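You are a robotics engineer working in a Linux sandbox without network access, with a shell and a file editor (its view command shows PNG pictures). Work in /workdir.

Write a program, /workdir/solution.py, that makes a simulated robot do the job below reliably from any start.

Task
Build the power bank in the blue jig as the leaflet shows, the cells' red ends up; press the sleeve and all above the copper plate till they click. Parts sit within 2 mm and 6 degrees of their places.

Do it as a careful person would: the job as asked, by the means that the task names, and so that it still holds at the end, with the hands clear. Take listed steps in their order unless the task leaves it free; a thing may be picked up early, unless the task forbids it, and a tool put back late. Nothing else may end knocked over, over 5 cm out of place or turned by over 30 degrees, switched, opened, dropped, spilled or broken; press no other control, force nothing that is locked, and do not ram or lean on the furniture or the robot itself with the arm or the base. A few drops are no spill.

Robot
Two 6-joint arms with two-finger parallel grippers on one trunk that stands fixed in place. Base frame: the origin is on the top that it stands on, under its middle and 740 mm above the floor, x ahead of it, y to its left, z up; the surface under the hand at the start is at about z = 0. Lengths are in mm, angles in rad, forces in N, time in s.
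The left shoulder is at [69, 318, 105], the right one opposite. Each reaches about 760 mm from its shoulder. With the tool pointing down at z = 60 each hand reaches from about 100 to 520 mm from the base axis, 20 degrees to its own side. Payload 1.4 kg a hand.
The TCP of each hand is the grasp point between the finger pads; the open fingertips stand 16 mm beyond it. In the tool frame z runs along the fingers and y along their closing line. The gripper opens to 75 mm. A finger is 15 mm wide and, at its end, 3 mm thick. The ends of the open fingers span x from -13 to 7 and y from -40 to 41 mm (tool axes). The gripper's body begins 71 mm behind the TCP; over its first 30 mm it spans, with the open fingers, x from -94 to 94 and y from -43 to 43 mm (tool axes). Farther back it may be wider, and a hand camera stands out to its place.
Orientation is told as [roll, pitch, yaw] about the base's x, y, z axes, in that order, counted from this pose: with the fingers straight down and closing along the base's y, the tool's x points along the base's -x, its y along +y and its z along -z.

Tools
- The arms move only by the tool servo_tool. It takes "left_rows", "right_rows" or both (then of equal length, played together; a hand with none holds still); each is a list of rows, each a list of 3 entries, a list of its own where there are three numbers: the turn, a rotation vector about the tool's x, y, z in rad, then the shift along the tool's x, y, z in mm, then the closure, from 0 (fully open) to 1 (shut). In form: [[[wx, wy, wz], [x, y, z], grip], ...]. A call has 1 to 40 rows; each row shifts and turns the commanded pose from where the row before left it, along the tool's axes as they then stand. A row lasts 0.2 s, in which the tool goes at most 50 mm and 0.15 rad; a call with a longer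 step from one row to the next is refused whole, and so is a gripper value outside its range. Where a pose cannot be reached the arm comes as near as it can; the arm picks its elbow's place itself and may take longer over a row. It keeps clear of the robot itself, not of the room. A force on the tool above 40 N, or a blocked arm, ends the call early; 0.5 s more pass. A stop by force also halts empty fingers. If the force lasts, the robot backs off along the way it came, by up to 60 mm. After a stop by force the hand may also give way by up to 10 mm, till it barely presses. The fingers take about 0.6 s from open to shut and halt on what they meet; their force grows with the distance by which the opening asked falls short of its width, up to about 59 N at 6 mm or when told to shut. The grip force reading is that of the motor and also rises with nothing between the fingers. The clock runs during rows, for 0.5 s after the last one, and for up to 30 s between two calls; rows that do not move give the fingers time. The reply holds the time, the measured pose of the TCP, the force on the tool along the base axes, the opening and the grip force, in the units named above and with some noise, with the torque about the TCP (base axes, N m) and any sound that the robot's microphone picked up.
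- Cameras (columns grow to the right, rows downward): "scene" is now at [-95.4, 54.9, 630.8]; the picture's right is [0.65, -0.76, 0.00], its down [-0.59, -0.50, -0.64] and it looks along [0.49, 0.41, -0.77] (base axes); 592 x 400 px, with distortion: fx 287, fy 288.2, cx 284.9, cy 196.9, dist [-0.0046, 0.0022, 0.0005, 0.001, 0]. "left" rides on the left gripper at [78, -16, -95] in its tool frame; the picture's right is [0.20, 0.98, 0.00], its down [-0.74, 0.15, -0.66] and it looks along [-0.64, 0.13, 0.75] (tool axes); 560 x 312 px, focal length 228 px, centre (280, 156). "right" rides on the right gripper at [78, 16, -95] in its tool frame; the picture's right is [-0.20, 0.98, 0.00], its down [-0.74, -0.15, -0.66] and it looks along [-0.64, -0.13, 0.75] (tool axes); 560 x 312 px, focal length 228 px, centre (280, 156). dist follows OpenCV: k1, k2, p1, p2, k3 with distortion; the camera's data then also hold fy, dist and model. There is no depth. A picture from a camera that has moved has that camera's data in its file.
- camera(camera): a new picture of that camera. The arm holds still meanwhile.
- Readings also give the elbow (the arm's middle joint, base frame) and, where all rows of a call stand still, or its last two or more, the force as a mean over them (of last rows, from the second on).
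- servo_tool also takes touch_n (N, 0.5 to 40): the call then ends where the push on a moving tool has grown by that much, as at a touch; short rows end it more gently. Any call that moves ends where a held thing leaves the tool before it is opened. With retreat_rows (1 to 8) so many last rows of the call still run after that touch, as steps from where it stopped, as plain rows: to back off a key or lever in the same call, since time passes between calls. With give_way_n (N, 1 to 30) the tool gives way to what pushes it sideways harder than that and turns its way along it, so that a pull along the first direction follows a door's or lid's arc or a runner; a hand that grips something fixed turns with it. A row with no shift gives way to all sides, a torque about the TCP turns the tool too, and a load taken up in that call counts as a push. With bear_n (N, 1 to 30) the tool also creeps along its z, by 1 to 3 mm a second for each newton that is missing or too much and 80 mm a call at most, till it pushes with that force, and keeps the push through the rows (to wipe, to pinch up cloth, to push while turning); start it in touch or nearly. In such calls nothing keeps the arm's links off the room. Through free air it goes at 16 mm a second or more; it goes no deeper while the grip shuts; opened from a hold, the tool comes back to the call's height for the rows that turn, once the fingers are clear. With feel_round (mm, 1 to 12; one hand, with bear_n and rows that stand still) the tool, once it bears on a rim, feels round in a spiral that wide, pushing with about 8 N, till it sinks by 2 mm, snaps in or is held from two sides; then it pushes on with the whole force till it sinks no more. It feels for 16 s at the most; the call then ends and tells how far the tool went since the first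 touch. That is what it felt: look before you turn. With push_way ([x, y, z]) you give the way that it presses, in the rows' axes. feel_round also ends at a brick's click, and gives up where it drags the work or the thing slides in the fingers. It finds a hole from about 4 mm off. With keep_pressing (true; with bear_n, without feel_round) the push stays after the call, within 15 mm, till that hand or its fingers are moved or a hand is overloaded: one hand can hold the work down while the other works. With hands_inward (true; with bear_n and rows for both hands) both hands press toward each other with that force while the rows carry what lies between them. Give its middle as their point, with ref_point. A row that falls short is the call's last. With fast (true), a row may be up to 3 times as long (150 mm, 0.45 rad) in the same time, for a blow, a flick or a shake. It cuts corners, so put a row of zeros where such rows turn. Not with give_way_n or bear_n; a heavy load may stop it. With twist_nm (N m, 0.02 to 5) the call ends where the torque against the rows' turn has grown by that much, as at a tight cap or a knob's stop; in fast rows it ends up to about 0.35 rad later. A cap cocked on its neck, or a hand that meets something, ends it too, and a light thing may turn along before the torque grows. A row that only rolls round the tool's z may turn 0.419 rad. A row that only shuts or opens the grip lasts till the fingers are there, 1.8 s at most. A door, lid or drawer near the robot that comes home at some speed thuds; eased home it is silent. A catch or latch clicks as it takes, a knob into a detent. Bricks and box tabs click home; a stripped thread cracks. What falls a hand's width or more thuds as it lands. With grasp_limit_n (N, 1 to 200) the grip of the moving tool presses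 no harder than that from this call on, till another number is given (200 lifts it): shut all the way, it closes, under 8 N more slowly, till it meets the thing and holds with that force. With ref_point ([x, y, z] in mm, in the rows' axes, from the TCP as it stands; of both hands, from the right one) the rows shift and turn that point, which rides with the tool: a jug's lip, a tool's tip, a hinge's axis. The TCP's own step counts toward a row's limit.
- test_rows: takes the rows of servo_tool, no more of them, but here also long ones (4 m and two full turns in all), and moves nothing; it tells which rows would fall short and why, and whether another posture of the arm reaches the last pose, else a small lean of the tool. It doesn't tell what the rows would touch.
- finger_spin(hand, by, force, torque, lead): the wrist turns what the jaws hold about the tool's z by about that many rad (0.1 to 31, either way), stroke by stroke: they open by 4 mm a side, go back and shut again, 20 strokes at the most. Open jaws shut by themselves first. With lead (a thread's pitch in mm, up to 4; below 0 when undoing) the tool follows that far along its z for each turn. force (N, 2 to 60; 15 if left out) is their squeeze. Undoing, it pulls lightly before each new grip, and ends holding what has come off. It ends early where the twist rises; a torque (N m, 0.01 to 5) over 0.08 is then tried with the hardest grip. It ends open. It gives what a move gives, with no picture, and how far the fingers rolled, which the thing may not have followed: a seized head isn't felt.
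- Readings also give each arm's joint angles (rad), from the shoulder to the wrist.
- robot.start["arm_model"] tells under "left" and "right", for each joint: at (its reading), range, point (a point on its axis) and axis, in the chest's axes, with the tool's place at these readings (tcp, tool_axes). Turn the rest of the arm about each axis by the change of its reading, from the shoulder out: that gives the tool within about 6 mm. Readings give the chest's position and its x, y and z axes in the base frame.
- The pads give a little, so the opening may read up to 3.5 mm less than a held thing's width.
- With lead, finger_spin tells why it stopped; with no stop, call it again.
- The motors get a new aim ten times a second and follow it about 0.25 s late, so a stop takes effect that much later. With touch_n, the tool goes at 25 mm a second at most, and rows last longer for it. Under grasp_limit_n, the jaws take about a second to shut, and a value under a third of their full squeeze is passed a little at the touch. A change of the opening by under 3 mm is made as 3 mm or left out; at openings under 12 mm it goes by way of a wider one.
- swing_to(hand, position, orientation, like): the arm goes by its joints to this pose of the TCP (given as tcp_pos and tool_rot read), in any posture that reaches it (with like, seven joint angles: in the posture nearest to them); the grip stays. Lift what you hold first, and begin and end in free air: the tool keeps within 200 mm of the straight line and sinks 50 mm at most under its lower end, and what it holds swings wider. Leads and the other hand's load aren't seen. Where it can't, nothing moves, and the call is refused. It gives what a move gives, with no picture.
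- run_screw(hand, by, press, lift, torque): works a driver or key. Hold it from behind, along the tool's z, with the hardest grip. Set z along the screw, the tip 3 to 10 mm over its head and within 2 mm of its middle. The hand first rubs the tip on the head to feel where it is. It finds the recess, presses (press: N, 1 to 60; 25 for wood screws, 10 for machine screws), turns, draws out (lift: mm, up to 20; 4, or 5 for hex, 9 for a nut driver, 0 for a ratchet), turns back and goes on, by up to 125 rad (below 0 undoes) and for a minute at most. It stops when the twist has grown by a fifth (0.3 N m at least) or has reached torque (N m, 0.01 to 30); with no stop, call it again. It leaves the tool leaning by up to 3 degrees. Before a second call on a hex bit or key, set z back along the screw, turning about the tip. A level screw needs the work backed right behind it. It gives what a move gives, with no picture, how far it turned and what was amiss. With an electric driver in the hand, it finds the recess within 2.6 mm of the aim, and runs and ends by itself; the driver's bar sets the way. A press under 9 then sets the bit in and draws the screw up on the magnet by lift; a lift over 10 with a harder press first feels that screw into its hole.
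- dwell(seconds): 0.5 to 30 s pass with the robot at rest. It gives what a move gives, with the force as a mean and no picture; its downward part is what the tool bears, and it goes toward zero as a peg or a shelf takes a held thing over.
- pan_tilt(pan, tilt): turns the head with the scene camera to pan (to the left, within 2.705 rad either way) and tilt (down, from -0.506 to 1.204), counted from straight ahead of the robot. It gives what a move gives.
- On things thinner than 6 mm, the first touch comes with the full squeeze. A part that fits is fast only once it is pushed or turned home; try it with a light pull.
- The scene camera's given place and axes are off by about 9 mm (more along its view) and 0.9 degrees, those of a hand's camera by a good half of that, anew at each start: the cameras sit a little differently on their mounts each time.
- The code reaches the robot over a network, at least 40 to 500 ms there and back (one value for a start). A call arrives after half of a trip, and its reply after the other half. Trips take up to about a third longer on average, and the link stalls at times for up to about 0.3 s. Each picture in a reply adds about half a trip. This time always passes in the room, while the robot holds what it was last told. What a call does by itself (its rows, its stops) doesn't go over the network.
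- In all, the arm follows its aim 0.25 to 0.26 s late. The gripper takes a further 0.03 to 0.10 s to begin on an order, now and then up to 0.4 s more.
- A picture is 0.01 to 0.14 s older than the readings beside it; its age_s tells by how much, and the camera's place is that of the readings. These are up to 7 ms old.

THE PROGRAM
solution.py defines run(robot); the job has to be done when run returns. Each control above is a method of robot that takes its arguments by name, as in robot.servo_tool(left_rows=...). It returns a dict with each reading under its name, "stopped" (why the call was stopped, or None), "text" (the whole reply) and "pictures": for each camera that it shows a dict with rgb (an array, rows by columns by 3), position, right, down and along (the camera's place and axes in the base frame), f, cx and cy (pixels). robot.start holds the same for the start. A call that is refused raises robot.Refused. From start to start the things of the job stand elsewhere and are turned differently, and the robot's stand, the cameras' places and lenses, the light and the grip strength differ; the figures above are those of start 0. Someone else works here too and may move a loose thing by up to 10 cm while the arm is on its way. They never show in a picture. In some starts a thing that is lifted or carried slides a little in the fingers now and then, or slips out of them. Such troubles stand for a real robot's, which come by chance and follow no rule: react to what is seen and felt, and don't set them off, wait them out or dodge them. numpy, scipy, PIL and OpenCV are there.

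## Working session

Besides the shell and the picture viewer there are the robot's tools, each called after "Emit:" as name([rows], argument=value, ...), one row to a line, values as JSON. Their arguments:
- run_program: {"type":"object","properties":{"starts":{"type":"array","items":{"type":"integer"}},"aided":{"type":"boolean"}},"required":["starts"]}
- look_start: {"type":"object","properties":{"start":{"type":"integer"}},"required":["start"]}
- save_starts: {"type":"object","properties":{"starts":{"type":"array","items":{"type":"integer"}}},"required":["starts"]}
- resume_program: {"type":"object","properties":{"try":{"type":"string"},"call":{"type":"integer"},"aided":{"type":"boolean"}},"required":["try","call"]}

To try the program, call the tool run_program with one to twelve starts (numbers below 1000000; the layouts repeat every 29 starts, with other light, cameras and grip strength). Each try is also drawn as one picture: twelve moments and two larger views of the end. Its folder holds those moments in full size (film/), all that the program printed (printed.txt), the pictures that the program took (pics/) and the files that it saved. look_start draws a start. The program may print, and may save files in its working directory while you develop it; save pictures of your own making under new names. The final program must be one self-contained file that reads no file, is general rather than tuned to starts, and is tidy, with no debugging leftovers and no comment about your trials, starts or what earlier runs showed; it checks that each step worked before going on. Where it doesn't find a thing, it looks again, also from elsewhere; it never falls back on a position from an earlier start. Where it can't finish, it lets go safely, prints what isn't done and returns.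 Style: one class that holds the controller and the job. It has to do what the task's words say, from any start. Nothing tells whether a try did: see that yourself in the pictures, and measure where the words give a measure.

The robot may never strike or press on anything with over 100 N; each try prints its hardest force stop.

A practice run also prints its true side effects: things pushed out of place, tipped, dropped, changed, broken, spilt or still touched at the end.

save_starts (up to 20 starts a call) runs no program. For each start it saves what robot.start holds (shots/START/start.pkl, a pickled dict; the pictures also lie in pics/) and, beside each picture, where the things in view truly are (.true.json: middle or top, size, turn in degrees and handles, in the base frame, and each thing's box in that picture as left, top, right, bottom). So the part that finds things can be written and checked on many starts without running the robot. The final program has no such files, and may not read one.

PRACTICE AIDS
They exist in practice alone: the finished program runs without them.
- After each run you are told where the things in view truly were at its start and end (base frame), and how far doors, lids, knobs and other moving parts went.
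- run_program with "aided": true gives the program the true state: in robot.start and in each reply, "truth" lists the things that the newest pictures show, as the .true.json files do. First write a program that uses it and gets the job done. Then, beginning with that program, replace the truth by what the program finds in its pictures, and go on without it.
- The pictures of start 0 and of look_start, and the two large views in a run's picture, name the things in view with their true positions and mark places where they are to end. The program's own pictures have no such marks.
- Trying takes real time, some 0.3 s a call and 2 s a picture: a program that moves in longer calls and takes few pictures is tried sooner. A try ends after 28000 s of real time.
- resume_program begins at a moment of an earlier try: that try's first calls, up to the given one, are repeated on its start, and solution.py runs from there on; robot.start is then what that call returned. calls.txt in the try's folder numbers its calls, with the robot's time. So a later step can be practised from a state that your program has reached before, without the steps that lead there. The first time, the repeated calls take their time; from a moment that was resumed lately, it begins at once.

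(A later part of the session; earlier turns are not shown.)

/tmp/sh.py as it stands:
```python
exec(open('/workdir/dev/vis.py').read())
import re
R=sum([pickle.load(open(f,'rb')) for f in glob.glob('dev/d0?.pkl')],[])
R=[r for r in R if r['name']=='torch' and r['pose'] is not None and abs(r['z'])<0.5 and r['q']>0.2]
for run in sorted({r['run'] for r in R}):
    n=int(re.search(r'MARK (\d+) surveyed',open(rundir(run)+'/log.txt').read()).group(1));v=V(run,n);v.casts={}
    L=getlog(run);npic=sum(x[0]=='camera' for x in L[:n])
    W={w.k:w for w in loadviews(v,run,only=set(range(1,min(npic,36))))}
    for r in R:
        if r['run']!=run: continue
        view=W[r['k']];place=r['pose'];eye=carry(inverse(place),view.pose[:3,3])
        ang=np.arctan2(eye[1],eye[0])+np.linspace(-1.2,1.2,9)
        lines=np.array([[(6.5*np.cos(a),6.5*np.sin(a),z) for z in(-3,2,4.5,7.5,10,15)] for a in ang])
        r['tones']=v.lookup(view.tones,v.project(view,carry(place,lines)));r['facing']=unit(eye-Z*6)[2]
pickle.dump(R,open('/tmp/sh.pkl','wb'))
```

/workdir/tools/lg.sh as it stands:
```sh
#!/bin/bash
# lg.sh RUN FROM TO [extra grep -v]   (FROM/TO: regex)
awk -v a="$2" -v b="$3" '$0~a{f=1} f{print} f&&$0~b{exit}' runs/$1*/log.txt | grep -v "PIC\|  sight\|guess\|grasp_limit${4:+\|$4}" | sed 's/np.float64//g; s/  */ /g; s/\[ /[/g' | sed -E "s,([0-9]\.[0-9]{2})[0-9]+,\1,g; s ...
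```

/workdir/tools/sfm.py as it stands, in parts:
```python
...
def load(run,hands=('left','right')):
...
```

```bash
cd /workdir && cat src/50_hands.py
```

```text
    # ------------------------------------------------------------------ picking

    def over(self, arm, tool, height=0.0):
        """The readings that have the hand over a pose, with all of it above a height and every loose thing; or None."""
        joints = self.reach(arm, tool, 0.0)
        return None if joints is None else self.climb(arm, joints, max(height, CRUISE + 6))[-1]

    def hover(self, arm, tool, height=0.0):
        joints = self.over(arm, tool, height)
        return joints is not None and self.travel(arm, joints)

    def sink(self, arm, tool):
        """Takes the tool down to a pose, along the way on which it would climb from there."""
        joints = self.reach(arm, tool, 0.0)
        if joints is None:
            return False
        path = self.climb(arm, joints, self.lowest(arm, arm.goal) - 6)
        return self.follow(arm, self.line(arm.goal, path[-1])[1:-1:3] + path[::-1])

    def rise(self, arm, height=CRUISE + 6):
        """Lifts the hand straight up, gently at first, till it is above a height."""
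        path = self.climb(arm, arm.joints, height)
        return len(path) < 2 or self.follow(arm, [path[0] * (1 - k) + path[1] * k for k in (0.2, 0.5)] + path[1:])

    def height_over(self, arm, tool):
        return self.tool_at(arm, arm.joints)[2, 3] - tool[2, 3]

    def land(self, arm, tool, tolerance):
        """Brings the tool down on a pose, again from above if it comes to rest too far off; whether it got there."""
        lead = np.zeros(3)
        for attempt in range(5):
            if attempt:
                self.glide(arm, pose(lead + Z * 5) @ tool, 4)
            moved = self.glide(arm, pose(lead) @ tool, 4)
            miss = gap(tool, self.tool_at(arm, arm.joints))[3:]
            self.say("  land", miss)
            if not moved or miss[2] > 5 or (np.abs(miss @ tool[:3, :3]) < tolerance).all():
                break
            lead = np.clip(lead - 0.4 * miss, -1.5, 1.5)
        return miss[2] < 4.5 and norm(miss[:2]) < 4

    def level_of(self, name, place):
        """The height of the level on which a part in this pose would rest."""
        middle = Z * self.models[name].top / 2
        return carry(place, middle)[2] - carry(self.rested(name, place, 0), middle)[2]

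    def floor_at(self, name, point):
        """The least level on which a part can rest with its middle over a point."""
        return (self.support(np.array([point]))[0] if self.small(name) else 0) - 1

    def settled(self, view, name, place):
        """A fitted pose, moved along its line of sight till it rests: on the table unless it is clearly higher."""
        own, middle = self.level_of(name, place), carry(place, Z * self.models[name].top / 2)
        level = own if own > 2.2 or not self.small(name) and own > -3.5 else np.clip(own, -1.0, 1.5)
        ray = middle - view.pose[:3, 3]
        if self.small(name):
            level = max(level, self.floor_at(name, middle + ray * (level - own) / ray[2]))
        return pose(ray * (level - own) / ray[2]) @ raised(self.rested(name, place, 0), own)

    def support(self, points):
        """The height of the table, or of what may bear a small part, under each point."""
        heights = np.zeros(len(points))
        for thing in self.things:
            if thing.name in BEARERS:
                model = self.models[thing.name]
                own = self.height_at(model, model.heights, carry(inverse(thing.pose), points))
                heights = np.maximum(heights, (own > 0) * (own + thing.pose[2, 3]))
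        return heights

    def room_under(self, arm, tool):
        """How far the bare hand can sink from a pose before it meets the table or what may bear a small part."""
        joints = self.reach(arm, tool, 0.0)
        if joints is None:
            return np.inf
        balls = self.balls_of(arm, joints, arm.opening)
        return (balls[:, 2] - balls[:, 3] - self.support(balls[:, :3])).min()

    def ground(self, arm, views, thing, place, tool):
        """The pose of a part too small for a picture to tell its distance, by feeling for what it rests on."""
        name, drop = thing.name, self.room_under(arm, tool)
        if drop > 14 or self.reach(arm, raised(tool, -drop - 3), 0.0) is None or not self.glide(arm, raised(tool, 9), 7):
            return place
        error = self.touch(arm, raised(tool, -drop), 0) + 0.3
        self.relax(arm)
        self.say("  ground", drop, error, self.level_of(name, place))
        if not -4.2 < error < 5.5:
            return place
        found, half = self.agree(views, thing, place), Z * self.models[name].top / 2
        floors = error + np.r_[0, self.support(carry(place, [half]))] - self.level_of(name, found.pose)
        rise, slope = floors[np.abs(floors).argmin()], np.r_[np.cross(found.pose[:3, :3] @ half, Z), Z]
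        moved = nudge(found.pose, found.doubt @ slope * rise / (slope @ found.doubt @ slope + 0.8 ** 2))
        grounded = raised(self.rested(name, moved, 0), self.level_of(name, found.pose) + rise)
        self.say("  grounded", rise, gap(place, grounded) * [57, 57, 57, 1, 1, 1])
        return grounded

    def agree(self, views, thing, place):
        """The pose near a given one that best explains several views of a part, with its mean quality."""
        parts, doubt, qualities = [(thing.name, np.eye(4))], spread(2, 15, 3, 2), []
        for view in views + views[:1]:
            others = self.before(view, parts, place, self.around(thing), 10)
            found = self.grade(view, parts, self.fit(view, parts, place, doubt, others), others)
            place, doubt = found.pose, found.doubt + spread(0.2, 1, 0.7, 0.5)
            qualities.append(found.quality)
        return Record(name=thing.name, pose=place, doubt=found.doubt, quality=np.mean(qualities[-len(views):]))

    def put_right(self, thing, place):
        self.forget(thing, 0)
        self.add(thing.name, place, *self.unrest(thing.name))

    def stands_so(self, views, thing):
        """Whether views from two sides bear out how a round part rests; its record is put right in any case."""
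        name, axis, point = thing.name, thing.pose[:3, 2], self.middle(thing) * (1, 1, 0)
        places = [thing.pose, flat(*point)] + [self.swapped(name, flat(*point))] * (name in MARKS)
        guesses = [(place, 0) for place in places + self.fallen(name, point, np.arctan2(axis[1], axis[0]))]
        known, self.things = self.things, [other for other in self.things if other is not thing]
        places = [self.settled(view, name, found.pose) for view in views for found in self.best_fits(view, name, guesses, 12)]
        fits = [self.agree(views, thing, place) for place in [thing.pose] + places]
        self.things = known
        for found in fits:
            if found.pose[:3, 2] @ axis < -0.5:
                found.pose = self.swapped(name, found.pose)
        best = max(fits, key=lambda found: found.quality + (0.03 if views[1:] else 0.15) * (found.pose[:3, 2] @ axis > 0.93))
        self.say("  stands", [(round(float(r.quality), 2), round(float(r.pose[:3, 2] @ axis), 1)) for r in fits])
        if best.quality < self.models[name].fair:
            return True
        if name in MARKS and self.wrong_end(views, name, best.pose):
            best.pose = self.swapped(name, best.pose)
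        if best.pose[:3, 2] @ axis > 0.93:
            thing.pose = pose(self.middle(best) - self.middle(thing)) @ thing.pose
            return True
        self.say("  RIVAL")
        self.put_right(thing, self.settled(views[-1], name, best.pose))
        return False

    def faces_so(self, view, thing):
        """Whether a view bears out which way round a part stands that fits one way only; else its record is put right."""
        place, parts, about = self.sight(view, thing).pose, [(thing.name, np.eye(4))], flat(0, 0, 0, np.pi)
        own, other = (self.fit(view, parts, way, spread(0.5, 1, 1, 1)).score for way in (place, place @ about))
        self.say("  faces", own, other)
        if other > own + 0.04:
            self.put_right(thing, thing.pose @ about)
        return thing in self.things

    def spot(self, view, thing):
        """The resting pose of a loose part as a view shows it; None, and the part is forgotten, if it is gone."""
        found, name = self.sight(view, thing), thing.name
        self.say("  spot", name, found.quality, found.share, gap(thing.pose, found.pose) * [57, 57, 57, 1, 1, 1])
        self.show(view, [found], "spot " + name)
        if found.quality > self.models[name].fair or found.score > (0.28 if self.small(name) else 0.55):
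            return self.settled(view, name, found.pose)
        if found.share < 0.3:
            return self.at_rest(thing)
        self.say("  GONE", name)
        self.forget(thing)
        return None

    def at_rest(self, thing):
        return self.rested(thing.name, thing.pose, self.level_of(thing.name, thing.pose))

    def forget(self, thing, worth=1.0):
        """Drops a part that is not where it was, and makes the table round that place worth a look."""
        if thing in self.things:
            self.things.remove(thing)
        thing.proof, self.views = -1, []
        self.interest += worth * np.exp(-(norm(self.table[:, :2] - thing.pose[:2, 3]) / 110) ** 2)

    def suspect(self, thing):
        """Drops a part that could not be taken; where that has happened twice, its like is no longer believed in."""
        self.suspects.append(thing)
        self.forget(thing)

    def approach(self, plan):
        """Brings the open fingers round a part, by pictures from above and from close by; its pose, or None."""
        arm, grasp, thing = plan.arm, plan.grasp, plan.thing
        spin, tool = inverse(self.at_rest(thing)) @ plan.pick.place, plan.pick.place @ grasp.tool
        self.use(arm)
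        self.set_fingers(arm, plan.pick.opening)
        restless = not PARTS[thing.name].turns and (thing.name != "cell" or self.lying(thing))
        over = self.over(arm, tool)
        views = [self.look(arm)] if over is not None and restless and self.go_round(arm, thing, over) else []
        if not self.hover(arm, tool):
            self.say("  NOWAY")
            return None
        views.insert(0, self.look(arm))
        self.scan(views[0], thing if restless else None)
        for height in (22, 0):
            if thing not in self.things:
                self.say("  GONE")
                return self.forget(thing)
            if restless:
                views = [view for view in views if self.seen_edges(view, [(thing.name, np.eye(4))], thing.pose).share > 0.7] or views
            if restless and not self.stands_so(views, thing) or PARTS[thing.name].turns == 1 and not self.faces_so(views[0], thing):
                return None
            place = self.spot(views[0], thing)
            if place is None:
                return None
            tool = place @ spin @ grasp.tool
            if self.reach(arm, tool, 0.0) is None or self.clearance(arm, tool, plan.pick.opening, self.obstacles(arm, [thing]), (3, 10, 25, 55)) < -1:
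                self.say("  BLOCKED")
                return None
            if height and self.height_over(arm, tool) > 45:
                if not self.sink(arm, raised(tool, height)):
                    return None
                views.insert(0, self.look(arm))
        if restless:
            place = self.ground(arm, views, thing, place, tool)
            tool = place @ spin @ grasp.tool
        elif thing.name == "cell" and all(self.wrong_end([view], "cell", place) for view in views):
            self.say("  UPENDED")
            self.put_right(thing, self.swapped("cell", place))
            return None
        tolerance = (1.5, 1.5, 0.7 if PARTS[thing.name].level else 1.2)
        return place @ spin if self.glide(arm, raised(tool, 5 if restless else 9), 7) and self.land(arm, tool, tolerance) else None

    def pick(self, plan):
        """Takes a part into the hand and lifts it; False if it is not held."""
        arm, grasp, thing = plan.arm, plan.grasp, plan.thing
        plan.origin = self.approach(plan)
        if plan.origin is not None:
            self.set_fingers(arm, 0, grasp_limit_n=GRIP)
        if plan.origin is None or not -4.5 < arm.opening - grasp.width < 2:
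            self.say("  MISSED", thing.name, arm.opening)
            self.failures.append((arm.name, plan.pick.place @ grasp.tool))
            if plan.origin is not None:
                self.dropped.add(thing.name)
                self.suspect(thing)
            self.set_fingers(arm, plan.pick.opening)
            self.rise(arm)
            return False
        held, planned = inverse(self.tool_at(arm, arm.joints)) @ plan.origin, inverse(grasp.tool)
        arm.held = thing.name, pose(np.where(Y, planned[:3, 3], held[:3, 3]), planned[:3, :3])
        arm.taken, arm.width = arm.held[1], arm.opening
        self.things.remove(thing)
        self.views = []
        self.rise(arm)
        return self.holds(arm)

    def holds(self, arm):
        """Whether the hand still has its part; if not, the table under it is to be searched."""
        if arm.held and arm.opening < arm.width - 3:
            self.say("  LOST", arm.held[0])
            self.forget(Record(pose=self.tool_at(arm, arm.joints)))
            self.dropped.add(arm.held[0])
            arm.held = None
            self.mark("lost")
        return arm.held is not None

    def sight_load(self, view, arm):
        """Measures how the held part sits in the hand; far from how it was taken only on clear evidence."""
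        name, start = arm.held[0], view.tool @ pose(TIP)
        parts, axes = [(name, pose(-TIP) @ arm.taken)], np.kron(np.eye(2), view.tool[:3, :3])
        small = self.small(name)
        tilts = (0.5, 0.5) if small else (min(1.5, 30 / abs(PARTS[name].tip)), 8)
        narrow, wide = (axes @ np.diag(np.r_[np.radians([0.6, tilt, 0.6]), shift, 0.6, depth] ** 2) @ axes.T
                        for tilt, shift, depth in zip(tilts, (1.2, 1.2 if small else 6), (0.8, 6)))
        self.mask_fingers(view, 1)
        offers = self.search(view, parts, start, 6 if small else 12, 0.15 * (not small), axes=view.tool[:3, [2, 0, 1]])
        fits = [self.fit(view, parts, start, narrow, widths=(3, 2, 1, 0.6))]
        fits += [self.fit(view, parts, start, narrow, first=first) for _, first in offers if not small]
        found = max(fits, key=lambda fit: fit.score - norm(gap(start, fit.pose)[3:]) ** 2 / max(fit.count, 1))
        slid = max((self.fit(view, parts, start, wide, first=first) for _, first in offers), key=lambda fit: fit.score, default=found)
        self.say("  load", name, found.score, found.count, gap(pose(TIP), inverse(view.tool) @ found.pose) * [57, 57, 57, 1, 1, 1], "wide", slid.score, slid.count, gap(pose(TIP), inverse(view.tool) @ slid.pose) * [57, 57, 57, 1, 1, 1])
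        if slid.score > found.score + 0.1 + 3 / max(slid.count, 1):
            self.say("  SLID")
            found, arm.taken = slid, inverse(view.tool) @ slid.pose @ parts[0][1]
< truncated lines 267-274 >
..., ways, tool = self.true_chain(arm, arm.joints)
        return np.cross(ways, carry(tool, arm.held[1][:3, 3] if arm.held else TIP) - points) @ -Z / STIFFNESS

    def bear(self, arm, tool, shifts, forces=LIGHT):
        """Leads the tool through some shifts from a pose while it presses straight down."""
        give, path = self.give(arm), [self.reach(arm, pose(shift) @ tool, 0.0) for shift in shifts]
        path = [joints + give * force for joints, force in zip(path, np.broadcast_to(forces, len(path))) if joints is not None]
        return bool(path) and self.follow(arm, path, free=False)

    def touch(self, arm, tool, height):
        """Comes down to a height over a pose and bears lightly there; the height that it sinks to, if it can."""
        moved = self.bear(arm, tool, np.outer(height + np.array([3, 3, 1, 0, 0, 0]), Z), np.array([0, 0, 0, 0.4, 1, 1]) * LIGHT)
        return self.height_over(arm, tool) if moved else np.inf

    def dab(self, arm, tool, offset):
        """Touches the rim of a seat, then its middle by one picture after another, till the load sinks in; its height."""
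        rim, drift = PARTS[arm.held[0]].entry, np.zeros(3)
        levels = [self.touch(arm, pose((2, 2, 0)) @ tool, rim + 0.5)]
        while len(levels) <= DABS and np.median(levels) - 1.2 < levels[-1] < rim + 4 and self.holds(arm):
            shift = (gap(tool, self.aim(arm, offset))[3:] + self.chance.normal(0, 0.3, 3)) * (1, 1, 0)
            levels.append(self.touch(arm, pose(shift - drift) @ tool, np.median(levels) + 0.3))
            drift += 0.4 * gap(pose(shift) @ tool, self.tool_at(arm, arm.joints))[3:] * (1, 1, 0)
            self.say("    dab", shift[:2], gap(tool, self.tool_at(arm, arm.joints))[3:] - [0, 0, rim])
        return levels[-1]

    def relax(self, arm):
        return self.follow(arm, list(np.linspace(arm.goal, arm.joints, 3)[1:]), free=False)

    def press(self, arm, most=np.inf):
        """Pushes straight down, harder and harder till something clicks; whether it did."""
        heard, rest = self.clicks, arm.joints
        for force in PUSHES:
            goal = arm.joints + self.give(arm) * force
            moved = self.follow(arm, [(arm.goal + goal) / 2, goal, goal], free=False)
            self.say("    press", force, gap(self.tool_at(arm, rest), self.tool_at(arm, arm.joints))[3:], self.robot.log[-1][2][arm.name + "_force"], self.clicks - heard)
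            if not moved or self.clicks > heard or force >= most:
                break
        self.follow(arm, list(np.linspace(arm.goal, rest, 4)[1:]), free=False)
        return self.clicks > heard

    @staticmethod
    def spiral(radii, height):
        """Shifts along a level spiral that takes one turn from each radius to the next."""
        turns = np.arange(1, 8 * len(radii) - 7) / 8
        radius = np.interp(turns, np.arange(len(radii)), radii)
        return np.c_[radius * np.cos(2 * np.pi * turns), radius * np.sin(2 * np.pi * turns), np.full(len(turns), height)]

    def rub(self, arm, tool, rim, level):
        """Rubs the load round on the rim of its seat, which it touches at some level, till it has clearly sunk in."""
        for radii in RUBS:
            on_rim = max(rim - 2.5, level - 2) < self.height_over(arm, tool) < rim + 4
            if not on_rim or not self.bear(arm, tool, self.spiral(radii, level + 0.3)):
                break
            self.say("    rub", radii[-1], gap(tool, self.tool_at(arm, arm.joints))[2:] * [57, 1, 1, 1] - [0, 0, 0, rim])

    def let_go(self, arm, opening):
        """Opens the fingers on a part that no longer bears; returns its name and pose."""
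        self.relax(arm)
        name, place = arm.held[0], self.tool_at(arm, arm.joints) @ arm.held[1]
        self.set_fingers(arm, opening)
        arm.held = None
        return name, place

    def put_down(self, arm, place, opening):
        """Sets the held part down at a pose and enters it there; False if it could not be done."""
        if not self.hover(arm, place @ inverse(arm.held[1])) or not self.holds(arm):
            self.say("  NOWAY")
            self.failures.append((arm.name, place @ inverse(arm.held[1])))
            return False
        view = self.look(arm)
        load = self.sight_load(view, arm)
        self.show(view, [load], "put")
        tool, level = place @ inverse(arm.held[1]), np.inf
        tool = raised(tool, max(-self.room_under(arm, tool), 0))
        if self.sink(arm, raised(tool, 9)) and self.holds(arm):
            level = self.touch(arm, tool, 0.5)
            level = self.touch(arm, tool, level - 1) if level < -2 else level
        self.say("  put", level)
        if level > 11 or not self.holds(arm):
            self.failures.append((arm.name, tool))
            self.rise(arm)
            return False
        name, actual = self.let_go(arm, opening)
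        self.add(name, self.rested(name, actual, place[2, 3] * (place[2, 3] > 12 and place[2, 2] > 0.5)), *self.unrest(name))
        self.views = []
        self.rise(arm)
        return True

    def set_aside(self, plan):
        """Frees the hand of a part that did not get to its place: where it came from, else on a free spot."""
        arm, origin = plan.arm, plan.origin
        if not self.holds(arm) or self.put_down(arm, origin, plan.pick.opening):
            return
        rest = pose(-self.middle(Record(name=plan.thing.name, pose=origin)) * (1, 1, 0) - Z * self.level_of(plan.thing.name, origin)) @ origin
        places = [(cost, flat(*point, 0, k * np.pi / 6) @ rest) for cost, point in self.free_spots(plan.thing) for k in range(12)]
        for _ in range(3):
            put = self.best_put(arm, plan.grasp, places, self.obstacles(arm), 15, 0, PLAN_LIMIT)
            if put.cost == np.inf or not self.holds(arm) or self.put_down(arm, put.place, put.opening):
                break
        self.release(arm)

    def release(self, arm):
        """Lowers a part that is still in the hand as far as it can go, right there, and lets go of it."""
        if self.holds(arm):
            self.say("  ABANDON")
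            tool, boxes = self.tool_at(arm, arm.joints), self.obstacles(arm)
            while (lower := self.reach(arm, raised(tool, -2), 0.0)) is not None and self.room(arm, lower, boxes) > 0:
                tool = raised(tool, -2)
            self.glide(arm, tool, 6)
            self.dropped.add(arm.held[0])
            self.forget(Record(pose=self.let_go(arm, arm.opening + 12)[1]))
            self.rise(arm)

    # ------------------------------------------------------------------ seating

    def sight_stack(self, view, others):
        """The jig's pose as a view shows it by the parts on it, which have some play."""
        back = inverse(self.jig.pose)
        parts = [(part.name, back @ part.pose) for part in self.stack]
        others = others + self.before(view, parts, self.jig.pose, [(other.name, other.pose) for other in self.loose()], 5)
        whole = self.fit(view, parts, self.jig.pose, self.doubt_in(view, self.jig) + spread(0.1, 0.3, 0.7, 0.3), others, widths=(3, 2, 1, 0.6))
        own = self.fit(view, parts[1:] or parts, whole.pose, spread(0.1, 0.6, 0.8, 0.3), others)
        self.say("  stack", whole.score, whole.count, gap(self.jig.pose, whole.pose) * [57, 57, 57, 1, 1, 1], own.score, own.count, gap(whole.pose, own.pose)[2:] * [57, 1, 1, 1])
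        return own

    def aim(self, arm, offset):
        """The tool's pose that puts the held part at an offset from the jig, by a new picture."""
        view = self.look(arm)
        load = self.sight_load(view, arm)
        stack = self.sight_stack(view, [(arm.held[0], view.tool @ arm.held[1])])
        self.show(view, [load, stack], "aim " + arm.held[0])
        return stack.pose @ offset @ inverse(arm.held[1])

    def confined(self, arm, tool, offset):
        """Whether a picture shows the held part over its seat while the hand tugs it sideways."""
        level, way = self.height_over(arm, tool) + 0.3, unit(tool[:3, 0] * 0.6 + tool[:3, 1]) * (1, 1, 0)
        self.bear(arm, tool, [way * shift + Z * level for shift in (3, 6, 9, 9)], 0.7 * LIGHT)
        miss = gap(self.aim(arm, offset), self.tool_at(arm, arm.joints))[3:]
        self.say("  tug", miss)
        self.bear(arm, tool, [way * shift + Z * level for shift in (4, 0)])
        return norm(miss[:2]) < 3

    def reseat_load(self, arm, height):
        """Corrects a small load's place by a felt height, along the line of sight, on which a picture tells little."""
        tool = self.tool_at(arm, arm.joints)
        ray = arm.taken[:3, 3] - arm.mount[:3, 3]
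        arm.taken = pose(-ray * np.clip(height, -7, 7) / (tool[2, :3] @ ray)) @ arm.taken

    def insert(self, arm, tool, offset, width, dabbing):
        """One attempt to bring the held part home from just over its seat; whether it worked."""
        name, part, heard = arm.held[0], PARTS[arm.held[0]], self.clicks
        stop = min(self.stop_over(arm, tool, width, self.obstacles(arm)), part.entry - 1.5)
        level = self.dab(arm, tool, offset) if dabbing else self.touch(arm, tool, part.entry + 0.5)
        self.say("    touch", gap(tool, self.tool_at(arm, arm.joints))[2:] * [57, 1, 1, 1] - [0, 0, 0, part.entry])
        self.rub(arm, tool, part.entry, level)
        for force in (1, 1.5, 2.5) if part.entry - stop > 4.5 else ():
            level = self.height_over(arm, tool)
            if not stop + 1.5 < level < part.entry - 1.2:
                break
            depths = np.linspace(level, stop + 2 * (stop > 7), int((level - stop) / 5) + 2)
            self.bear(arm, tool, np.vstack([np.outer(depths, Z), self.spiral((4, 0), depths[-1])]), force * LIGHT)
        level = self.height_over(arm, tool)
        self.say("  down", stop, level)
        if not self.holds(arm):
            return False
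        if self.small(name):
            if self.clicks == heard and not (level < part.entry + 4 and self.press(arm, 24)):
                self.reseat_load(arm, (level - part.entry) * (not -1.5 - 2 * (name == "button") < level - part.entry < 1.5))
            return self.clicks > heard
        if level > part.entry + 4:
            return False
        if part.click and name != "port cover":
            return self.clicks > heard or self.press(arm)
        if name in ("cell", "copper plate"):
            return level < 0.6 * part.entry
        return self.confined(arm, tool, offset)

    def work_in(self, plan, offset):
        """Brings the held part from above the stack into its seat, in several attempts; whether it is there."""
        arm, name = plan.arm, plan.thing.name
        part, tool = PARTS[name], self.aim(arm, offset)
        aside = self.jig.pose[:3, :3] @ (2, np.copysign(3, offset[1, 3]), 0) * (name == "cell")
        if aside.any():
            self.glide(arm, pose(aside + Z * self.height_over(arm, tool)) @ tool)
        self.sink(arm, pose(aside + Z * (part.entry + 6)) @ tool)
        for number, yaw in enumerate(YAW_TRIALS if part.turns else (0, 0, 0)):
            if not self.holds(arm):
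                break
            turned = offset @ flat(0, 0, 0, yaw)
            tool = self.aim(arm, turned)
            self.mark("aimed " + name)
            if self.insert(arm, tool, turned, plan.grasp.width, number % 2):
                return True
            self.say("  AGAIN", name)
            self.relax(arm)
            self.glide(arm, raised(tool, max(self.height_over(arm, tool), part.entry) + 7), 4)
        return False

    def push_cover(self, arm, tool):
        """Presses the port cover home with shut fingers: it is too low to be pressed while it is held."""
        top = raised(tool, self.models["port cover"].top - PARTS["port cover"].tip)
        self.set_fingers(arm, 0)
        self.sink(arm, raised(top, 9))
        for _ in range(2):
            if self.touch(arm, top, 2) < 8 and self.press(arm):
                break
        self.rise(arm, self.stack_top() + 20)
        self.set_fingers(arm, 40)

    def seat(self, plan, seat):
        """Brings the held part to its seat, presses it if it is to click, and lets go; False if it is not there."""
        arm, name, heard = plan.arm, plan.thing.name, self.clicks
        part, offset = PARTS[name], inverse(self.jig.pose) @ seat
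        if not self.hover(arm, raised(seat @ inverse(arm.held[1]), part.entry + 6), self.stack_top() + 18) or not self.holds(arm):
            self.say("  NOWAY")
            self.failures.append((arm.name, seat @ plan.grasp.tool))
            return False
        home, tool = self.work_in(plan, offset), self.tool_at(arm, arm.joints)
        if not home and self.holds(arm):
            plan.refused = True
            self.rise(arm, self.stack_top() + 12)
            return False
        if home:
            self.let_go(arm, plan.put.opening)
        thing = self.add(name, seat, built=True)
        self.rise(arm, max(self.stack_top(), seat[2, 3] + self.models[name].top) + 12)
        miss = self.check(arm, thing, 0 if home else self.models[name].fair)
        if name == "port cover" and home and self.in_place(miss) and self.clicks == heard:
            self.push_cover(arm, tool)
            miss = self.check(arm, thing, 0)
        if self.in_place(miss) and (self.clicks > heard or not part.click):
            self.stack.append(thing)
            return True
        self.say("  NOT SEATED", name, miss)
        self.forget(thing)
        if miss is not None:
            self.add(name, flat(*nudge(seat, miss)[:3, 3], yaw_of(nudge(seat, miss))), *self.unrest(name))
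        return False

    @staticmethod
    def in_place(miss):
        return miss is not None and norm(miss[:2]) < 0.13 and norm(miss[3:5]) < 3.5 and -4 < miss[5] < 5.5

    def check(self, arm, thing, least):
        """How far a part that has left the hand is from its seat, by up to three views; None if none shows it."""
        parts, miss = [(thing.name, np.eye(4))], None
        for number in range(3):
            if number and not self.go_round(arm, thing, arm.joints):
                break
            view = self.look(arm)
            moved = self.sight_stack(view, [(thing.name, thing.pose)]).pose @ inverse(self.jig.pose)
            others, seat = [(part.name, moved @ part.pose) for part in self.stack], moved @ thing.pose
            near = self.grade(view, parts, self.fit(view, parts, seat, spread(2, 2, 1, 3), others, widths=(3, 2, 1, 0.6)), others)
            far = self.locate(view, parts, seat, spread(4, 4, 4, 4), 9, 0.08 * (not self.small(thing.name)), others)
            found = far if far.score > near.score + 0.2 else near
            self.say("  check", found.score, found.quality, found.count, gap(seat, found.pose) * [57, 57, 57, 1, 1, 1], far.score)
            self.show(view, [found], "check " + thing.name)
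            if found.score > 0.25 and found.quality >= least:
                miss = gap(seat, found.pose)
                if self.in_place(miss):
                    break
        return miss
```

```bash
cd /workdir && W=170 tools/lg.sh 036_start198 559 720 | head -120; ls runs/036_start198/show | tail -20
```

```text
SHIFT button [338.58 118.87 7.57] ('right', (19.08), ([136.72, -146.08, 1.42]), (0.95), ([-0.74, 0. , -0.67]))
 stands [(0.2, 1.0), (0.52, 1.0), (0.49, 0.0), (0.21, 1.0), (0.2, 1.0), (0.52, 1.0), (0.47, 0.0), (0.21, 1.0), (0.21, 1.0)]
 spot button 0.28 1.0 [2.82 1.85 -1.49 -0.09 0.72 -0.06]
 stands [(0.4, 1.0), (0.43, 1.0), (0.4, 1.0), (0.44, 1.0), (0.43, 0.0), (0.53, 1.0), (0.41, 0.1), (0.35, 1.0), (0.36, 1.0), (0.53, 1.0), (0.36, 1.0), (0.17, 0.7)]
 spot button 0.7 1.0 [-1.54 -1.94 0.02 -0.35 1.05 -0.72]
 ground 3.97 0.93 4.86
 grounded -1.72 [0. -0. -0.66 -0.36 1.36 -1.89]
 land [-1.35 2.47 1.42]
 land [-0.09 -1.1 -0.84]
 load button 0.7 23 [0.07 -0.26 0.01 0.32 -0.7 0.24] wide 0.72 24 [-0.03 -0.21 -0.07 -0.14 -0.84 0.84]
 put -0.32
PLAN bottom cap left 17.81 [344.77 81.17 -0.27] [0. 0. -1.] 63
 spot bottom cap 0.61 1.0 [0.1 0.14 0. -1.29 -0.13 -0.67]
 spot bottom cap 0.58 1.0 [0.06 0.02 0.21 -0.45 0.4 0.03]
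 land [1.24 0.72 -0.34]
 load bottom cap 0.56 678 [-0.36 0.4 -0.04 -0.41 0.25 -0.57] wide 0.56 678 [-0.33 0.49 -0.06 -0.35 0.22 -0.7 ]
 stack 0.54 144 [-0.02 0.02 -0.33 -0.35 -0.3 -0.17] 0.54 144 [-0.08 -0.07 0.01 -0.03]
 load bottom cap 0.53 677 [-0.36 0.47 0.02 -0.31 0.24 -0.55] wide 0.53 677 [-0.35 0.52 -0.01 -0.26 0.22 -0.69]
 stack 0.47 277 [-0.18 -0.06 -0.12 -0.72 -0.73 0.83] 0.48 278 [-0.02 -0.02 0.01 0.1 ]
== MARK 101 aimed bottom cap cpu 55 wall 387 rss 283
 touch [-0.05 -0.06 -0.98 -1.01]
 rub 8 [0.29 3.31 0.16 -3.03]
 down 0.0 0.47
 load bottom cap 0.49 678 [-0.27 0.42 -0.01 -0.24 0.25 -0.61] wide 0.49 678 [-0.22 0.49 -0.04 -0.17 0.22 -0.79]
 stack 0.55 335 [-0.03 -0.06 0.2 0.47 0.11 0.64] 0.55 335 [0.02 0.01 0.03 0.06]
 tug [0.84 1.12 0.76]
 stack 0.64 350 [-0.2 0. 0.18 -0.6 0.88 1.02] 0.64 356 [0.01 -0.01 0.03 0.11]
 check 0.57 0.55 657 [0.33 -0.25 -0.15 0.42 0.63 0.48] 0.57
== MARK 110 built bottom cap cpu 56 wall 405 rss 283
PLAN spring plate right 8.46 [292.72 -90.25 16.55] [0. 0. -1.] 62
 spot spring plate 0.8 1.0 [-0.06 0.1 0.05 -1. 0.58 -0.27]
 spot spring plate 0.52 1.0 [-0.08 0.12 0.04 -1.28 0.65 -0.21]
 land [-0.77 0.9 0.91]
 land [-0.2 -0.69 0.02]
 load spring plate 0.56 298 [-0.03 0.59 0.09 0.97 0.02 -0.31] wide 0.57 297 [-0.13 0.74 0.11 1.18 0.08 -0.64]
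 stack 0.5 519 [-0.06 0.07 -0.05 -1.21 -1.12 0.04] 0.48 298 [-0.07 -0.18 -0.05 -0.06]
 load spring plate 0.57 299 [-0.03 0.58 0.1 1. -0.02 -0.35] wide 0.58 297 [-0.13 0.72 0.13 1.24 0.05 -0.78]
 stack 0.49 627 [0.13 -0.02 -0.22 -0.82 0.56 1.66] 0.46 307 [-0.07 0.17 0.2 0.27]
== MARK 126 aimed spring plate cpu 58 wall 438 rss 284
 touch [0.03 -1.69 -0.07 -0.28]
 rub 8 [-0.01 3.22 -2.02 -1.75]
 rub 8 [-0.01 3.52 -2.41 -1.82]
 rub 6 [-0.13 2.93 -1.62 -1.94]
 rub 4 [-0.14 2.63 -1.34 -1.98]
 rub 0 [-0.09 0.95 -0.36 -1.8 ]
 down 4.0 5.8
 load spring plate 0.53 300 [-0.15 0.64 0.13 0.73 -0.06 -0.21] wide 0.53 300 [-0.21 0.77 0.14 0.88 -0.01 -0.44]
 stack 0.5 694 [0.11 -0.06 0.21 -3.35 1.39 1.4 ] 0.5 390 [0. -0.36 -0.08 0.41]
 tug [-0.44 -0. 6.35]
 stack 0.5 921 [0.32 -0.04 0.06 -0.82 -0.02 1.16] 0.5 569 [-0.15 0.11 -0.1 -0.04]
 check 0.5 0.34 276 [-0.29 1.75 -0.22 -0.3 -0.73 1.27] 0.51
== MARK 139 built spring plate cpu 59 wall 481 rss 284
PLAN cell frame left 6.35 [401.71 343.72 0.23] [0. 0. -1.] 62.3
 spot cell frame 0.72 1.0 [0.08 0.06 0.02 -0.49 0.18 0.06]
 spot cell frame 0.75 1.0 [0.08 0.01 -0.22 0.1 -1.37 0.48]
 land [0.21 -1.2 2.26]
 land [0.56 0.44 -0.49]
 load cell frame 0.79 580 [-0.52 0.05 -0.41 0.68 0.36 -0.15] wide 0.79 580 [-0.52 0.06 -0.42 0.7 0.35 -0.19]
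 stack 0.51 423 [-0.05 0.02 -0.08 -0.89 -0.33 0.72] 0.56 240 [0.03 0.22 -0.31 0.1 ]
 load cell frame 0.74 579 [-0.47 0.08 -0.41 0.7 0.33 -0.21] wide 0.74 579 [-0.47 0.1 -0.41 0.73 0.33 -0.25]
 stack 0.44 365 [-0.03 0.01 -0.2 -1.01 -0.12 0.49] 0.35 179 [-0.1 0.03 0.04 0.1 ]
== MARK 155 aimed cell frame cpu 60 wall 519 rss 284
 touch [-0.17 -0.91 0.13 -0.27]
 rub 8 [0.42 4.51 -0.54 -3.12]
 down 0.0 0.54
 load cell frame 0.72 581 [-0.46 0.02 -0.41 0.6 0.33 -0.15] wide 0.72 581 [-0.48 0.03 -0.4 0.62 0.33 -0.17]
 stack 0.45 381 [0.02 0.01 0.07 0.4 1.48 0.5 ] 0.45 187 [0.06 0.09 0.55 0.06]
 tug [1.03 0.53 0.95]
 stack 0.45 517 [0.02 0.02 0.16 -0.55 1.57 0.52] 0.37 257 [-0.11 -0.1 0.17 0.06]
 check 0.77 0.75 626 [-0.01 0.49 -0.13 -0.25 -0.04 0.07] 0.77
== MARK 165 built cell frame cpu 61 wall 551 rss 285
PLAN cell left 5.95 [169.93 149.43 -0.11] [0.14 0. -0.99] 35.3
 spot cell 0.73 1.0 [-0.07 -0.05 -0.51 0.34 -0.55 0.3 ]
 spot cell 0.73 1.0 [-0.07 -0.05 -0.51 0.34 -0.55 0.3 ]
 end cell 0.78 65 0.64
 land [0.22 -0.43 -0.05]
 load cell 0.71 135 [-0.13 -0.43 -0. -0.77 0.34 -0.14] wide 0.72 131 [-0.23 -1.24 0. 0.66 0.08 -2.07]
 stack 0.7 701 [-0.02 -0.08 0.07 1.09 1.18 0.09] 0.74 553 [-0.05 -0.03 0.07 0.02]
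 load cell 0.64 135 [0.03 -0.31 -0.02 -0.79 0.33 -0.13] wide 0.66 132 [0. -0.65 -0.02 -0.22 0.23 -0.9 ]
 stack 0.67 832 [-0.14 -0.11 -0.08 0.82 0.43 0.57] 0.7 654 [-0.15 -0. 0.07 0.06]
== MARK 177 aimed cell cpu 63 wall 575 rss 285
 touch [-0.14 -1.47 -0.13 -4.59]
 down 0.0 -1.57
 stack 0.68 845 [-0.15 -0.17 -0.18 -0.03 0.09 0.4 ] 0.71 660 [-0.02 -0.05 0.06 0.1 ]
 check 0.64 0.64 115 [1.11 -1.39 -0.02 -0.43 0.4 1.68] 0.65
== MARK 183 built cell cpu 63 wall 593 rss 285
PLAN cell left 6.43 [402.1 146.83 -0.37] [0.14 0. -0.99] 35.3
 spot cell 0.67 1.0 [0.09 0.01 0.51 -0.42 0.17 -0.26]
 spot cell 0.67 1.0 [0.09 0.01 0.51 -0.42 0.17 -0.26]
 end cell 0.79 65 0.66
 land [0.35 -0.11 1.86]
 land [0.74 0.91 -0.37]
 load cell 0.55 132 [0.41 0.07 -0.06 -0.74 0.14 -0.35] wide 0.56 133 [0.39 -0.14 -0.05 -0.31 0.04 -0.98]
 stack 0.66 1208 [-0.09 -0.1 -0.09 0.13 0.3 0.18] 0.7 889 [0.01 -0.09 0.09 0.03]
 load cell 0.59 133 [0.65 -0.23 -0.07 -0.87 0.02 -0.73] wide 0.59 129 [0.5 -2. -0.04 2.54 -0.51 -5.41]
 stack 0.66 1237 [-0.13 -0.12 -0.09 0.6 0.15 0.3 ] 0.69 803 [-0.06 -0.13 0.17 0.08]
== MARK 197 aimed cell cpu 65 wall 618 rss 285
 touch [0.21 0.42 0.36 -2.74]
 down 0.0 -0.52
 stack 0.6 1340 [-0.22 0.1 0.06 0.45 0.22 0.85] 0.62 944 [-0.03 0.22 0.11 0.05]
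 check 0.65 0.65 116 [0.03 -0.87 -0.1 -1.07 0.13 2.23] 0.68
== MARK 203 built cell cpu 65 wall 637 rss 285
PLAN cell left 5.09 [88.94 109.13 0.1 ] [0.14 0. -0.99] 35.3
 spot cell 0.72 1.0 [-0.25 0.19 -1.46 0.02 -1.38 0.56]
 spot cell 0.72 1.0 [-0.25 0.19 -1.46 0.02 -1.38 0.56]
 end cell 0.79 65 0.65
 land [0.13 -0.78 -0.27]
 load cell 0.63 133 [0.42 -0.42 -0.05 -0.7 0.42 -0.26] wide 0.63 131 [0.32 -1.03 -0.03 0.4 0.18 -1.92]
 stack 0.5 1040 [-0.12 0.19 -0.27 0.43 0.68 0.07] 0.52 860 [-0.09 0.08 -0.01 0.01]
 load cell 0.59 132 [0.51 -0.63 -0.05 -0.73 0.29 -0.33] wide 0.61 130 [-0.06 -4.04 0.03 -0.34 0.22 -2.02]
 stack 0.47 1117 [-0.14 0.23 -0.33 0.37 0.41 0.13] 0.49 913 [-0.09 0.01 0.01 0.06]
== MARK 215 aimed cell cpu 67 wall 662 rss 286
 touch [-0. -1.46 -1.16 -3.36]
 down 0.0 -1.26
 stack 0.52 1169 [-0.22 0.11 -0.12 -0.7 0.29 0.13] 0.54 936 [0.01 -0.01 0.12 0.05]
 check 0.71 0.64 96 [-1.94 0.22 -0.1 -1.88 -0.02 1.65] 0.73
== MARK 221 built cell cpu 67 wall 681 rss 286
PLAN cell left 9.85 [332.7 251.12 -0.12] [0.14 0. -0.99] 35.3
 NEW cell 80 0.05 [462.69 263.29 8.9 ] 0.0 []
 spot cell 0.69 1.0 [0.04 -0.07 -0.25 0.11 -0.12 0.02]
529.png
533.png
535.png
543.png
545.png
559.png
563.png
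565.png
575.png
577.png
580.png
585.png
587.png
589.png
593.png
606.png
608.png
611.png
616.png
641.png
```

```bash
cd /workdir && cat tools/lg.sh; awk '/MARK 559 /{f=1} f' runs/036_start198/log.txt | sed -e 's/  */ /g' | grep -v "^ *press" | cut -c1-170 | head -70
```

```text
#!/bin/bash
# lg.sh RUN FROM TO [extra grep -v]   (FROM/TO: regex)
awk -v a="$2" -v b="$3" '$0~a{f=1} f{print} f&&$0~b{exit}' runs/$1*/log.txt | grep -v "PIC\|  sight\|guess\|grasp_limit${4:+\|$4}" | sed 's/np.float64//g; s/  */ /g; s/\[ /[/g' | sed -E "s,([0-9]\.[0-9]{2})[0-9]+,\1,g; s,array,,g" | cut -c1-${W:-170}
== MARK 559 built top cap cpu 122 wall 1743 rss 293
PLAN port cover right 9.94 [ 432.19 -206.86 14.55] [ 0. 0. -1.] 30
 #563 PIC 131 right
 sight port cover 67 0.82 1.0 0.82 1.0 [-0.05 -0.97 0.08 -0.51]
 spot port cover 0.82 1.0 [-0.02 0.12 -0.04 -0.68 0.07 -0.48]
 #565 PIC 132 right
 spot port cover 0.75 1.0 [-0.05 0.13 -0.1 -0.59 -0.83 -0.59]
 land [ 1.84 0.14 -0.75]
 land [-0.46 -0.77 -2.69]
 land [ 0.06 0.52 -0.41]
 #572 r n=1 {'grasp_limit_n': 55} pos [430.7, -203.8, 35.3] F [-0.6, -0.6, 0.2] op 11.2 
 #575 PIC 133 right
 load port cover 0.78 27 [ 0.27 2.46 0.11 0.82 0.7 -0.22] wide 0.79 32 [ 0.3 3.9 0.36 3.72 1.43 -4.22]
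 stack 0.54 997 [-0.06 0.27 0.28 -0.39 0.28 0.38] 0.52 756 [ 0.33 -0.08 0.05 0.07]
 #577 PIC 134 right
 load port cover 0.79 26 [-0.08 1.24 -0.11 0.49 0.22 0.1 ] wide 0.82 26 [-0.07 1.78 -0.06 1.17 0.42 -0.85]
 stack 0.54 976 [-0.03 0.27 0.34 -0.57 0.56 0.54] 0.52 753 [ 0.31 -0.12 0.03 0.07]
== MARK 577 aimed port cover cpu 124 wall 1775 rss 294
 touch [-0.21 0.88 -0.21 -2.62]
 down 1.0 2.88
 #580 PIC 135 right
 load port cover 0.67 24 [-0.03 0.18 -0.33 0.36 -0.06 0.17] wide 0.68 28 [-0.03 3.66 0.01 0.14 0.06 -0.49]
 stack 0.55 1009 [ 0.02 0.2 0.27 -1.34 1.2 0.49] 0.51 728 [ 0.26 -0.18 0.07 0.08]
 tug [-0.77 1.11 3.22]
 #585 PIC 136 right
 stack 0.52 941 [-0.09 0.31 0.26 -0.67 -0.56 0.64] 0.5 725 [ 0.22 -0.16 0.04 0.12]
 check 0.64 0.57 45 [ 3.34 3.96 22.26 -5.76 -1.74 -2.39] 0.64
 #587 PIC 137 right
 stack 0.51 1176 [-0.14 0.16 0.07 0.81 -0.14 0.3 ] 0.49 860 [ 0.35 0.06 0.14 -0.01]
 check 0.36 0.24 56 [ 0.73 -7.05 21.17 -3.8 3.16 3.52] 0.36
 #589 PIC 138 right
 stack 0.54 707 [-0.07 0.26 0.21 0.24 -0.14 0.2 ] 0.53 602 [ 0.29 -0.04 -0.03 0.02]
 check 0.77 0.64 33 [ 6.88 2.77 23.08 -6.97 -1.18 -0.12] 0.77
 NOT SEATED port cover [ 0.12 0.05 0.4 -6.97 -1.18 -0.12]
PLAN port cover left 23.45 [253.68 27.81 99.55] [ 0. 0. -1.] 20
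 #593 PIC 139 left
 sight jig 1 0.65 0.74 0.42 0.62 [-0.2 0.36 -1.69 0.06]
 sight rack 70 0.84 0.99 0.83 0.78 [-0. -0.6 -1.14 -0.66]
 sight tray 71 0.84 1.0 0.84 0.5 [-0.28 -1.33 -2.02 -0.39]
 sight port cover 98 0.55 1.0 0.55 0.86 [-20.17 -7.25 -1.12 -0.08]
 spot port cover 0.48 0.55 [ 0.04 0.12 -0.46 -1.27 -0.55 -0.92]
 spot port cover 0.48 0.55 [ 0.04 0.12 -0.46 -1.27 -0.55 -0.92]
 land [-0.51 -0.49 3.47]
 land [0. 0.32 3.61]
 land [-0.08 0.12 3.32]
 land [-0.64 -0.31 3.45]
 land [0.34 0.11 2.91]
 #604 l n=1 {'grasp_limit_n': 55} pos [241.6, 15.0, 121.5] F [0.8, -1.6, 6.8] op 11.2 
 #606 PIC 140 left
 load port cover 0.86 27 [-0.01 -3.74 0.41 0.26 1.11 -1.01] wide 0.86 27 [ 0.01 -2.86 0.4 1.76 0.75 -3.34]
 stack 0.56 1041 [ 0.03 0.24 0.37 -0.21 0.51 0.4 ] 0.54 745 [ 0.4 -0.1 -0.01 0.04]
 #608 PIC 141 left
 load port cover 0.81 27 [-0.09 -3.85 0.24 0.31 1.15 -0.95] wide 0.83 26 [-0.08 -3.91 0.25 1.51 0.87 -2.84]
 stack 0.57 1034 [-0.01 0.23 0.38 -0.31 0.54 0.41] 0.53 735 [ 0.4 -0.1 0.01 0.02]
== MARK 608 aimed port cover cpu 129 wall 1867 rss 294
 touch [ 0.07 0.51 1.35 -5.06]
 down 0.0 0.44
 #611 PIC 142 left
 load port cover 0.91 31 [ 0.06 -2.08 0.14 0.42 1.07 -1.29] wide 0.94 28 [ 0.04 0.12 0.13 3.47 0.29 -6. ]
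 stack 0.56 1003 [ 0.07 0.22 0.39 -0.92 1.05 0.35] 0.52 714 [ 0.37 -0.13 0.01 0.03]
 tug [0.12 2.35 0.78]
 #616 PIC 143 left
 stack 0.56 989 [ 0.04 0.3 0.35 -1.18 0.6 0.35] 0.52 690 [ 0.4 -0.13 0.08 0.05]
 check 0.97 0.97 26 [-1.25 -0.43 0.85 -0.98 1.21 -1.8 ] 0.93
 #641 PIC 144 left
 stack 0.56 972 [ 0.05 0.37 0.34 -0.98 0.21 0.42] 0.54 680 [ 0.4 -0.05 -0.05 0.06]
 check 0.92 0.92 50 [-0.06 -1.51 0.57 -1.24 0.2 -0.52] 0.97
 NOT SEATED port cover [-0. -0.03 0.01 -1.24 0.2 -0.52]
SHIFT port cover [259.43 29.19 99.15] None
SHIFT port cover [259.43 29.19 99.15] None
```

```bash
cd /workdir && cat tools/sh.py | head -30; python tools/sh.py 036_start198 563 577 585 589 593 616; python - <<'E'
import pickle
L=pickle.load(open('runs/036_start198/log.pkl','rb'))
last=None
for i,e in enumerate(L):
    r=e[2]
    if isinstance(r,dict) and 'truth' in r:
        for t in r['truth']:
            if 'port' in t.get('name',''):
                s=str({k:v for k,v in t.items() if k not in('box','name','size','handles')})
                if s!=last: print(i,s[:250]); last=s
E
```

```text
"""sh.py run n1 n2 ... [crop=x0,y0,x1,y1] [cols=2]: tile show pictures"""
import sys,glob,cv2,numpy as np
import os
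if os.path.exists('/workdir/view/a.png'): os.remove('/workdir/view/a.png')
d=glob.glob('/workdir/runs/'+sys.argv[1]+'*')[0];crop=(250,0,900,560);cols=2;sc=1;fs=[]
for a in sys.argv[2:]:
    if a.startswith('crop='): crop=eval(a[5:])
    elif a.startswith('cols='): cols=int(a[5:])
    elif a.startswith('sc='): sc=float(a[3:])
    elif '/' in a: r,n=a.split('/');fs.append(glob.glob('/workdir/runs/'+r+'*')[0]+'/show/%03d.png'%int(n))
    else: fs.append(d+'/show/%03d.png'%int(a))
ims=[cv2.resize(cv2.imread(f)[crop[1]:crop[3],crop[0]:crop[2]],None,fx=sc,fy=sc,interpolation=cv2.INTER_AREA if sc<1 else cv2.INTER_CUBIC) for f in fs];h,w=ims[0].shape[:2]
M=np.zeros((h*((len(ims)+cols-1)//cols),w*cols,3),np.uint8)
for k,i in enumerate(ims): M[k//cols*h:k//cols*h+h,k%cols*w:k%cols*w+w]=i
cv2.imwrite('/workdir/view/a.png',M)
64 {'centre': [431.0, -206.0, 20.0], 'yaw': -98.0, 'tilt': 0, 'foot_top_z': [16.0, 24.0]}
572 {'centre': [431.0, -207.0, 21.0], 'yaw': -99.0, 'tilt': 0, 'foot_top_z': [17.0, 24.0]}
573 {'centre': [431.0, -206.0, 89.0], 'yaw': -99.0, 'tilt': 0, 'foot_top_z': [85.0, 93.0]}
574 {'centre': [257.0, 28.0, 125.0], 'yaw': -90.0, 'tilt': 2, 'foot_top_z': [121.0, 130.0]}
576 {'centre': [261.0, 29.0, 120.0], 'yaw': -89.0, 'tilt': 3, 'foot_top_z': [115.0, 125.0]}
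578 {'centre': [260.0, 30.0, 108.0], 'yaw': -90.0, 'tilt': 2, 'foot_top_z': [104.0, 113.0]}
579 {'centre': [259.0, 30.0, 108.0], 'yaw': -90.0, 'tilt': 2, 'foot_top_z': [104.0, 113.0]}
581 {'centre': [260.0, 30.0, 108.0], 'yaw': -90.0, 'tilt': 2, 'foot_top_z': [104.0, 113.0]}
582 {'centre': [260.0, 30.0, 110.0], 'yaw': -90.0, 'tilt': 2, 'foot_top_z': [106.0, 115.0]}
583 {'centre': [244.0, 27.0, 110.0], 'yaw': -65.0, 'tilt': 0, 'foot_top_z': [106.0, 114.0]}
592 {'centre': [241.0, 27.0, 110.0], 'yaw': 93.0, 'tilt': 180, 'foot_top_z': [106.0, 114.0]}
604 {'centre': [241.0, 30.0, 113.0], 'yaw': 93.0, 'tilt': 179, 'foot_top_z': [109.0, 117.0]}
605 {'centre': [257.0, 29.0, 128.0], 'yaw': 91.0, 'tilt': 179, 'foot_top_z': [124.0, 132.0]}
607 {'centre': [258.0, 29.0, 121.0], 'yaw': 92.0, 'tilt': 175, 'foot_top_z': [116.0, 127.0]}
609 {'centre': [257.0, 30.0, 114.0], 'yaw': 91.0, 'tilt': 175, 'foot_top_z': [109.0, 120.0]}
610 {'centre': [257.0, 30.0, 114.0], 'yaw': 91.0, 'tilt': 176, 'foot_top_z': [109.0, 119.0]}
612 {'centre': [257.0, 30.0, 114.0], 'yaw': 91.0, 'tilt': 175, 'foot_top_z': [109.0, 119.0]}
613 {'centre': [257.0, 30.0, 114.0], 'yaw': 92.0, 'tilt': 175, 'foot_top_z': [109.0, 120.0]}
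614 {'centre': [257.0, 30.0, 110.0], 'yaw': 92.0, 'tilt': 180, 'foot_top_z': [106.0, 114.0]}
620 {'centre': [257.0, 30.0, 110.0], 'yaw': 92.0, 'tilt': 179, 'foot_top_z': [106.0, 114.0]}
622 {'centre': [257.0, 30.0, 110.0], 'yaw': 92.0, 'tilt': 179, 'foot_top_z': [105.0, 114.0]}
623 {'centre': [257.0, 30.0, 109.0], 'yaw': 92.0, 'tilt': 179, 'foot_top_z': [105.0, 114.0]}
624 {'centre': [258.0, 29.0, 109.0], 'yaw': 92.0, 'tilt': 179, 'foot_top_z': [105.0, 114.0]}
626 {'centre': [258.0, 29.0, 109.0], 'yaw': 92.0, 'tilt': 179, 'foot_top_z': [105.0, 113.0]}
628 {'centre': [258.0, 29.0, 110.0], 'yaw': 92.0, 'tilt': 180, 'foot_top_z': [106.0, 114.0]}
630 {'centre': [257.0, 29.0, 110.0], 'yaw': 92.0, 'tilt': 180, 'foot_top_z': [106.0, 114.0]}
631 {'centre': [257.0, 29.0, 110.0], 'yaw': 92.0, 'tilt': 179, 'foot_top_z': [106.0, 114.0]}
632 {'centre': [257.0, 29.0, 110.0], 'yaw': 91.0, 'tilt': 179, 'foot_top_z': [105.0, 114.0]}
633 {'centre': [258.0, 29.0, 109.0], 'yaw': 91.0, 'tilt': 179, 'foot_top_z': [105.0, 114.0]}
636 {'centre': [258.0, 29.0, 109.0], 'yaw': 91.0, 'tilt': 179, 'foot_top_z': [105.0, 113.0]}
638 {'centre': [258.0, 29.0, 110.0], 'yaw': 91.0, 'tilt': 180, 'foot_top_z': [106.0, 114.0]}
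```

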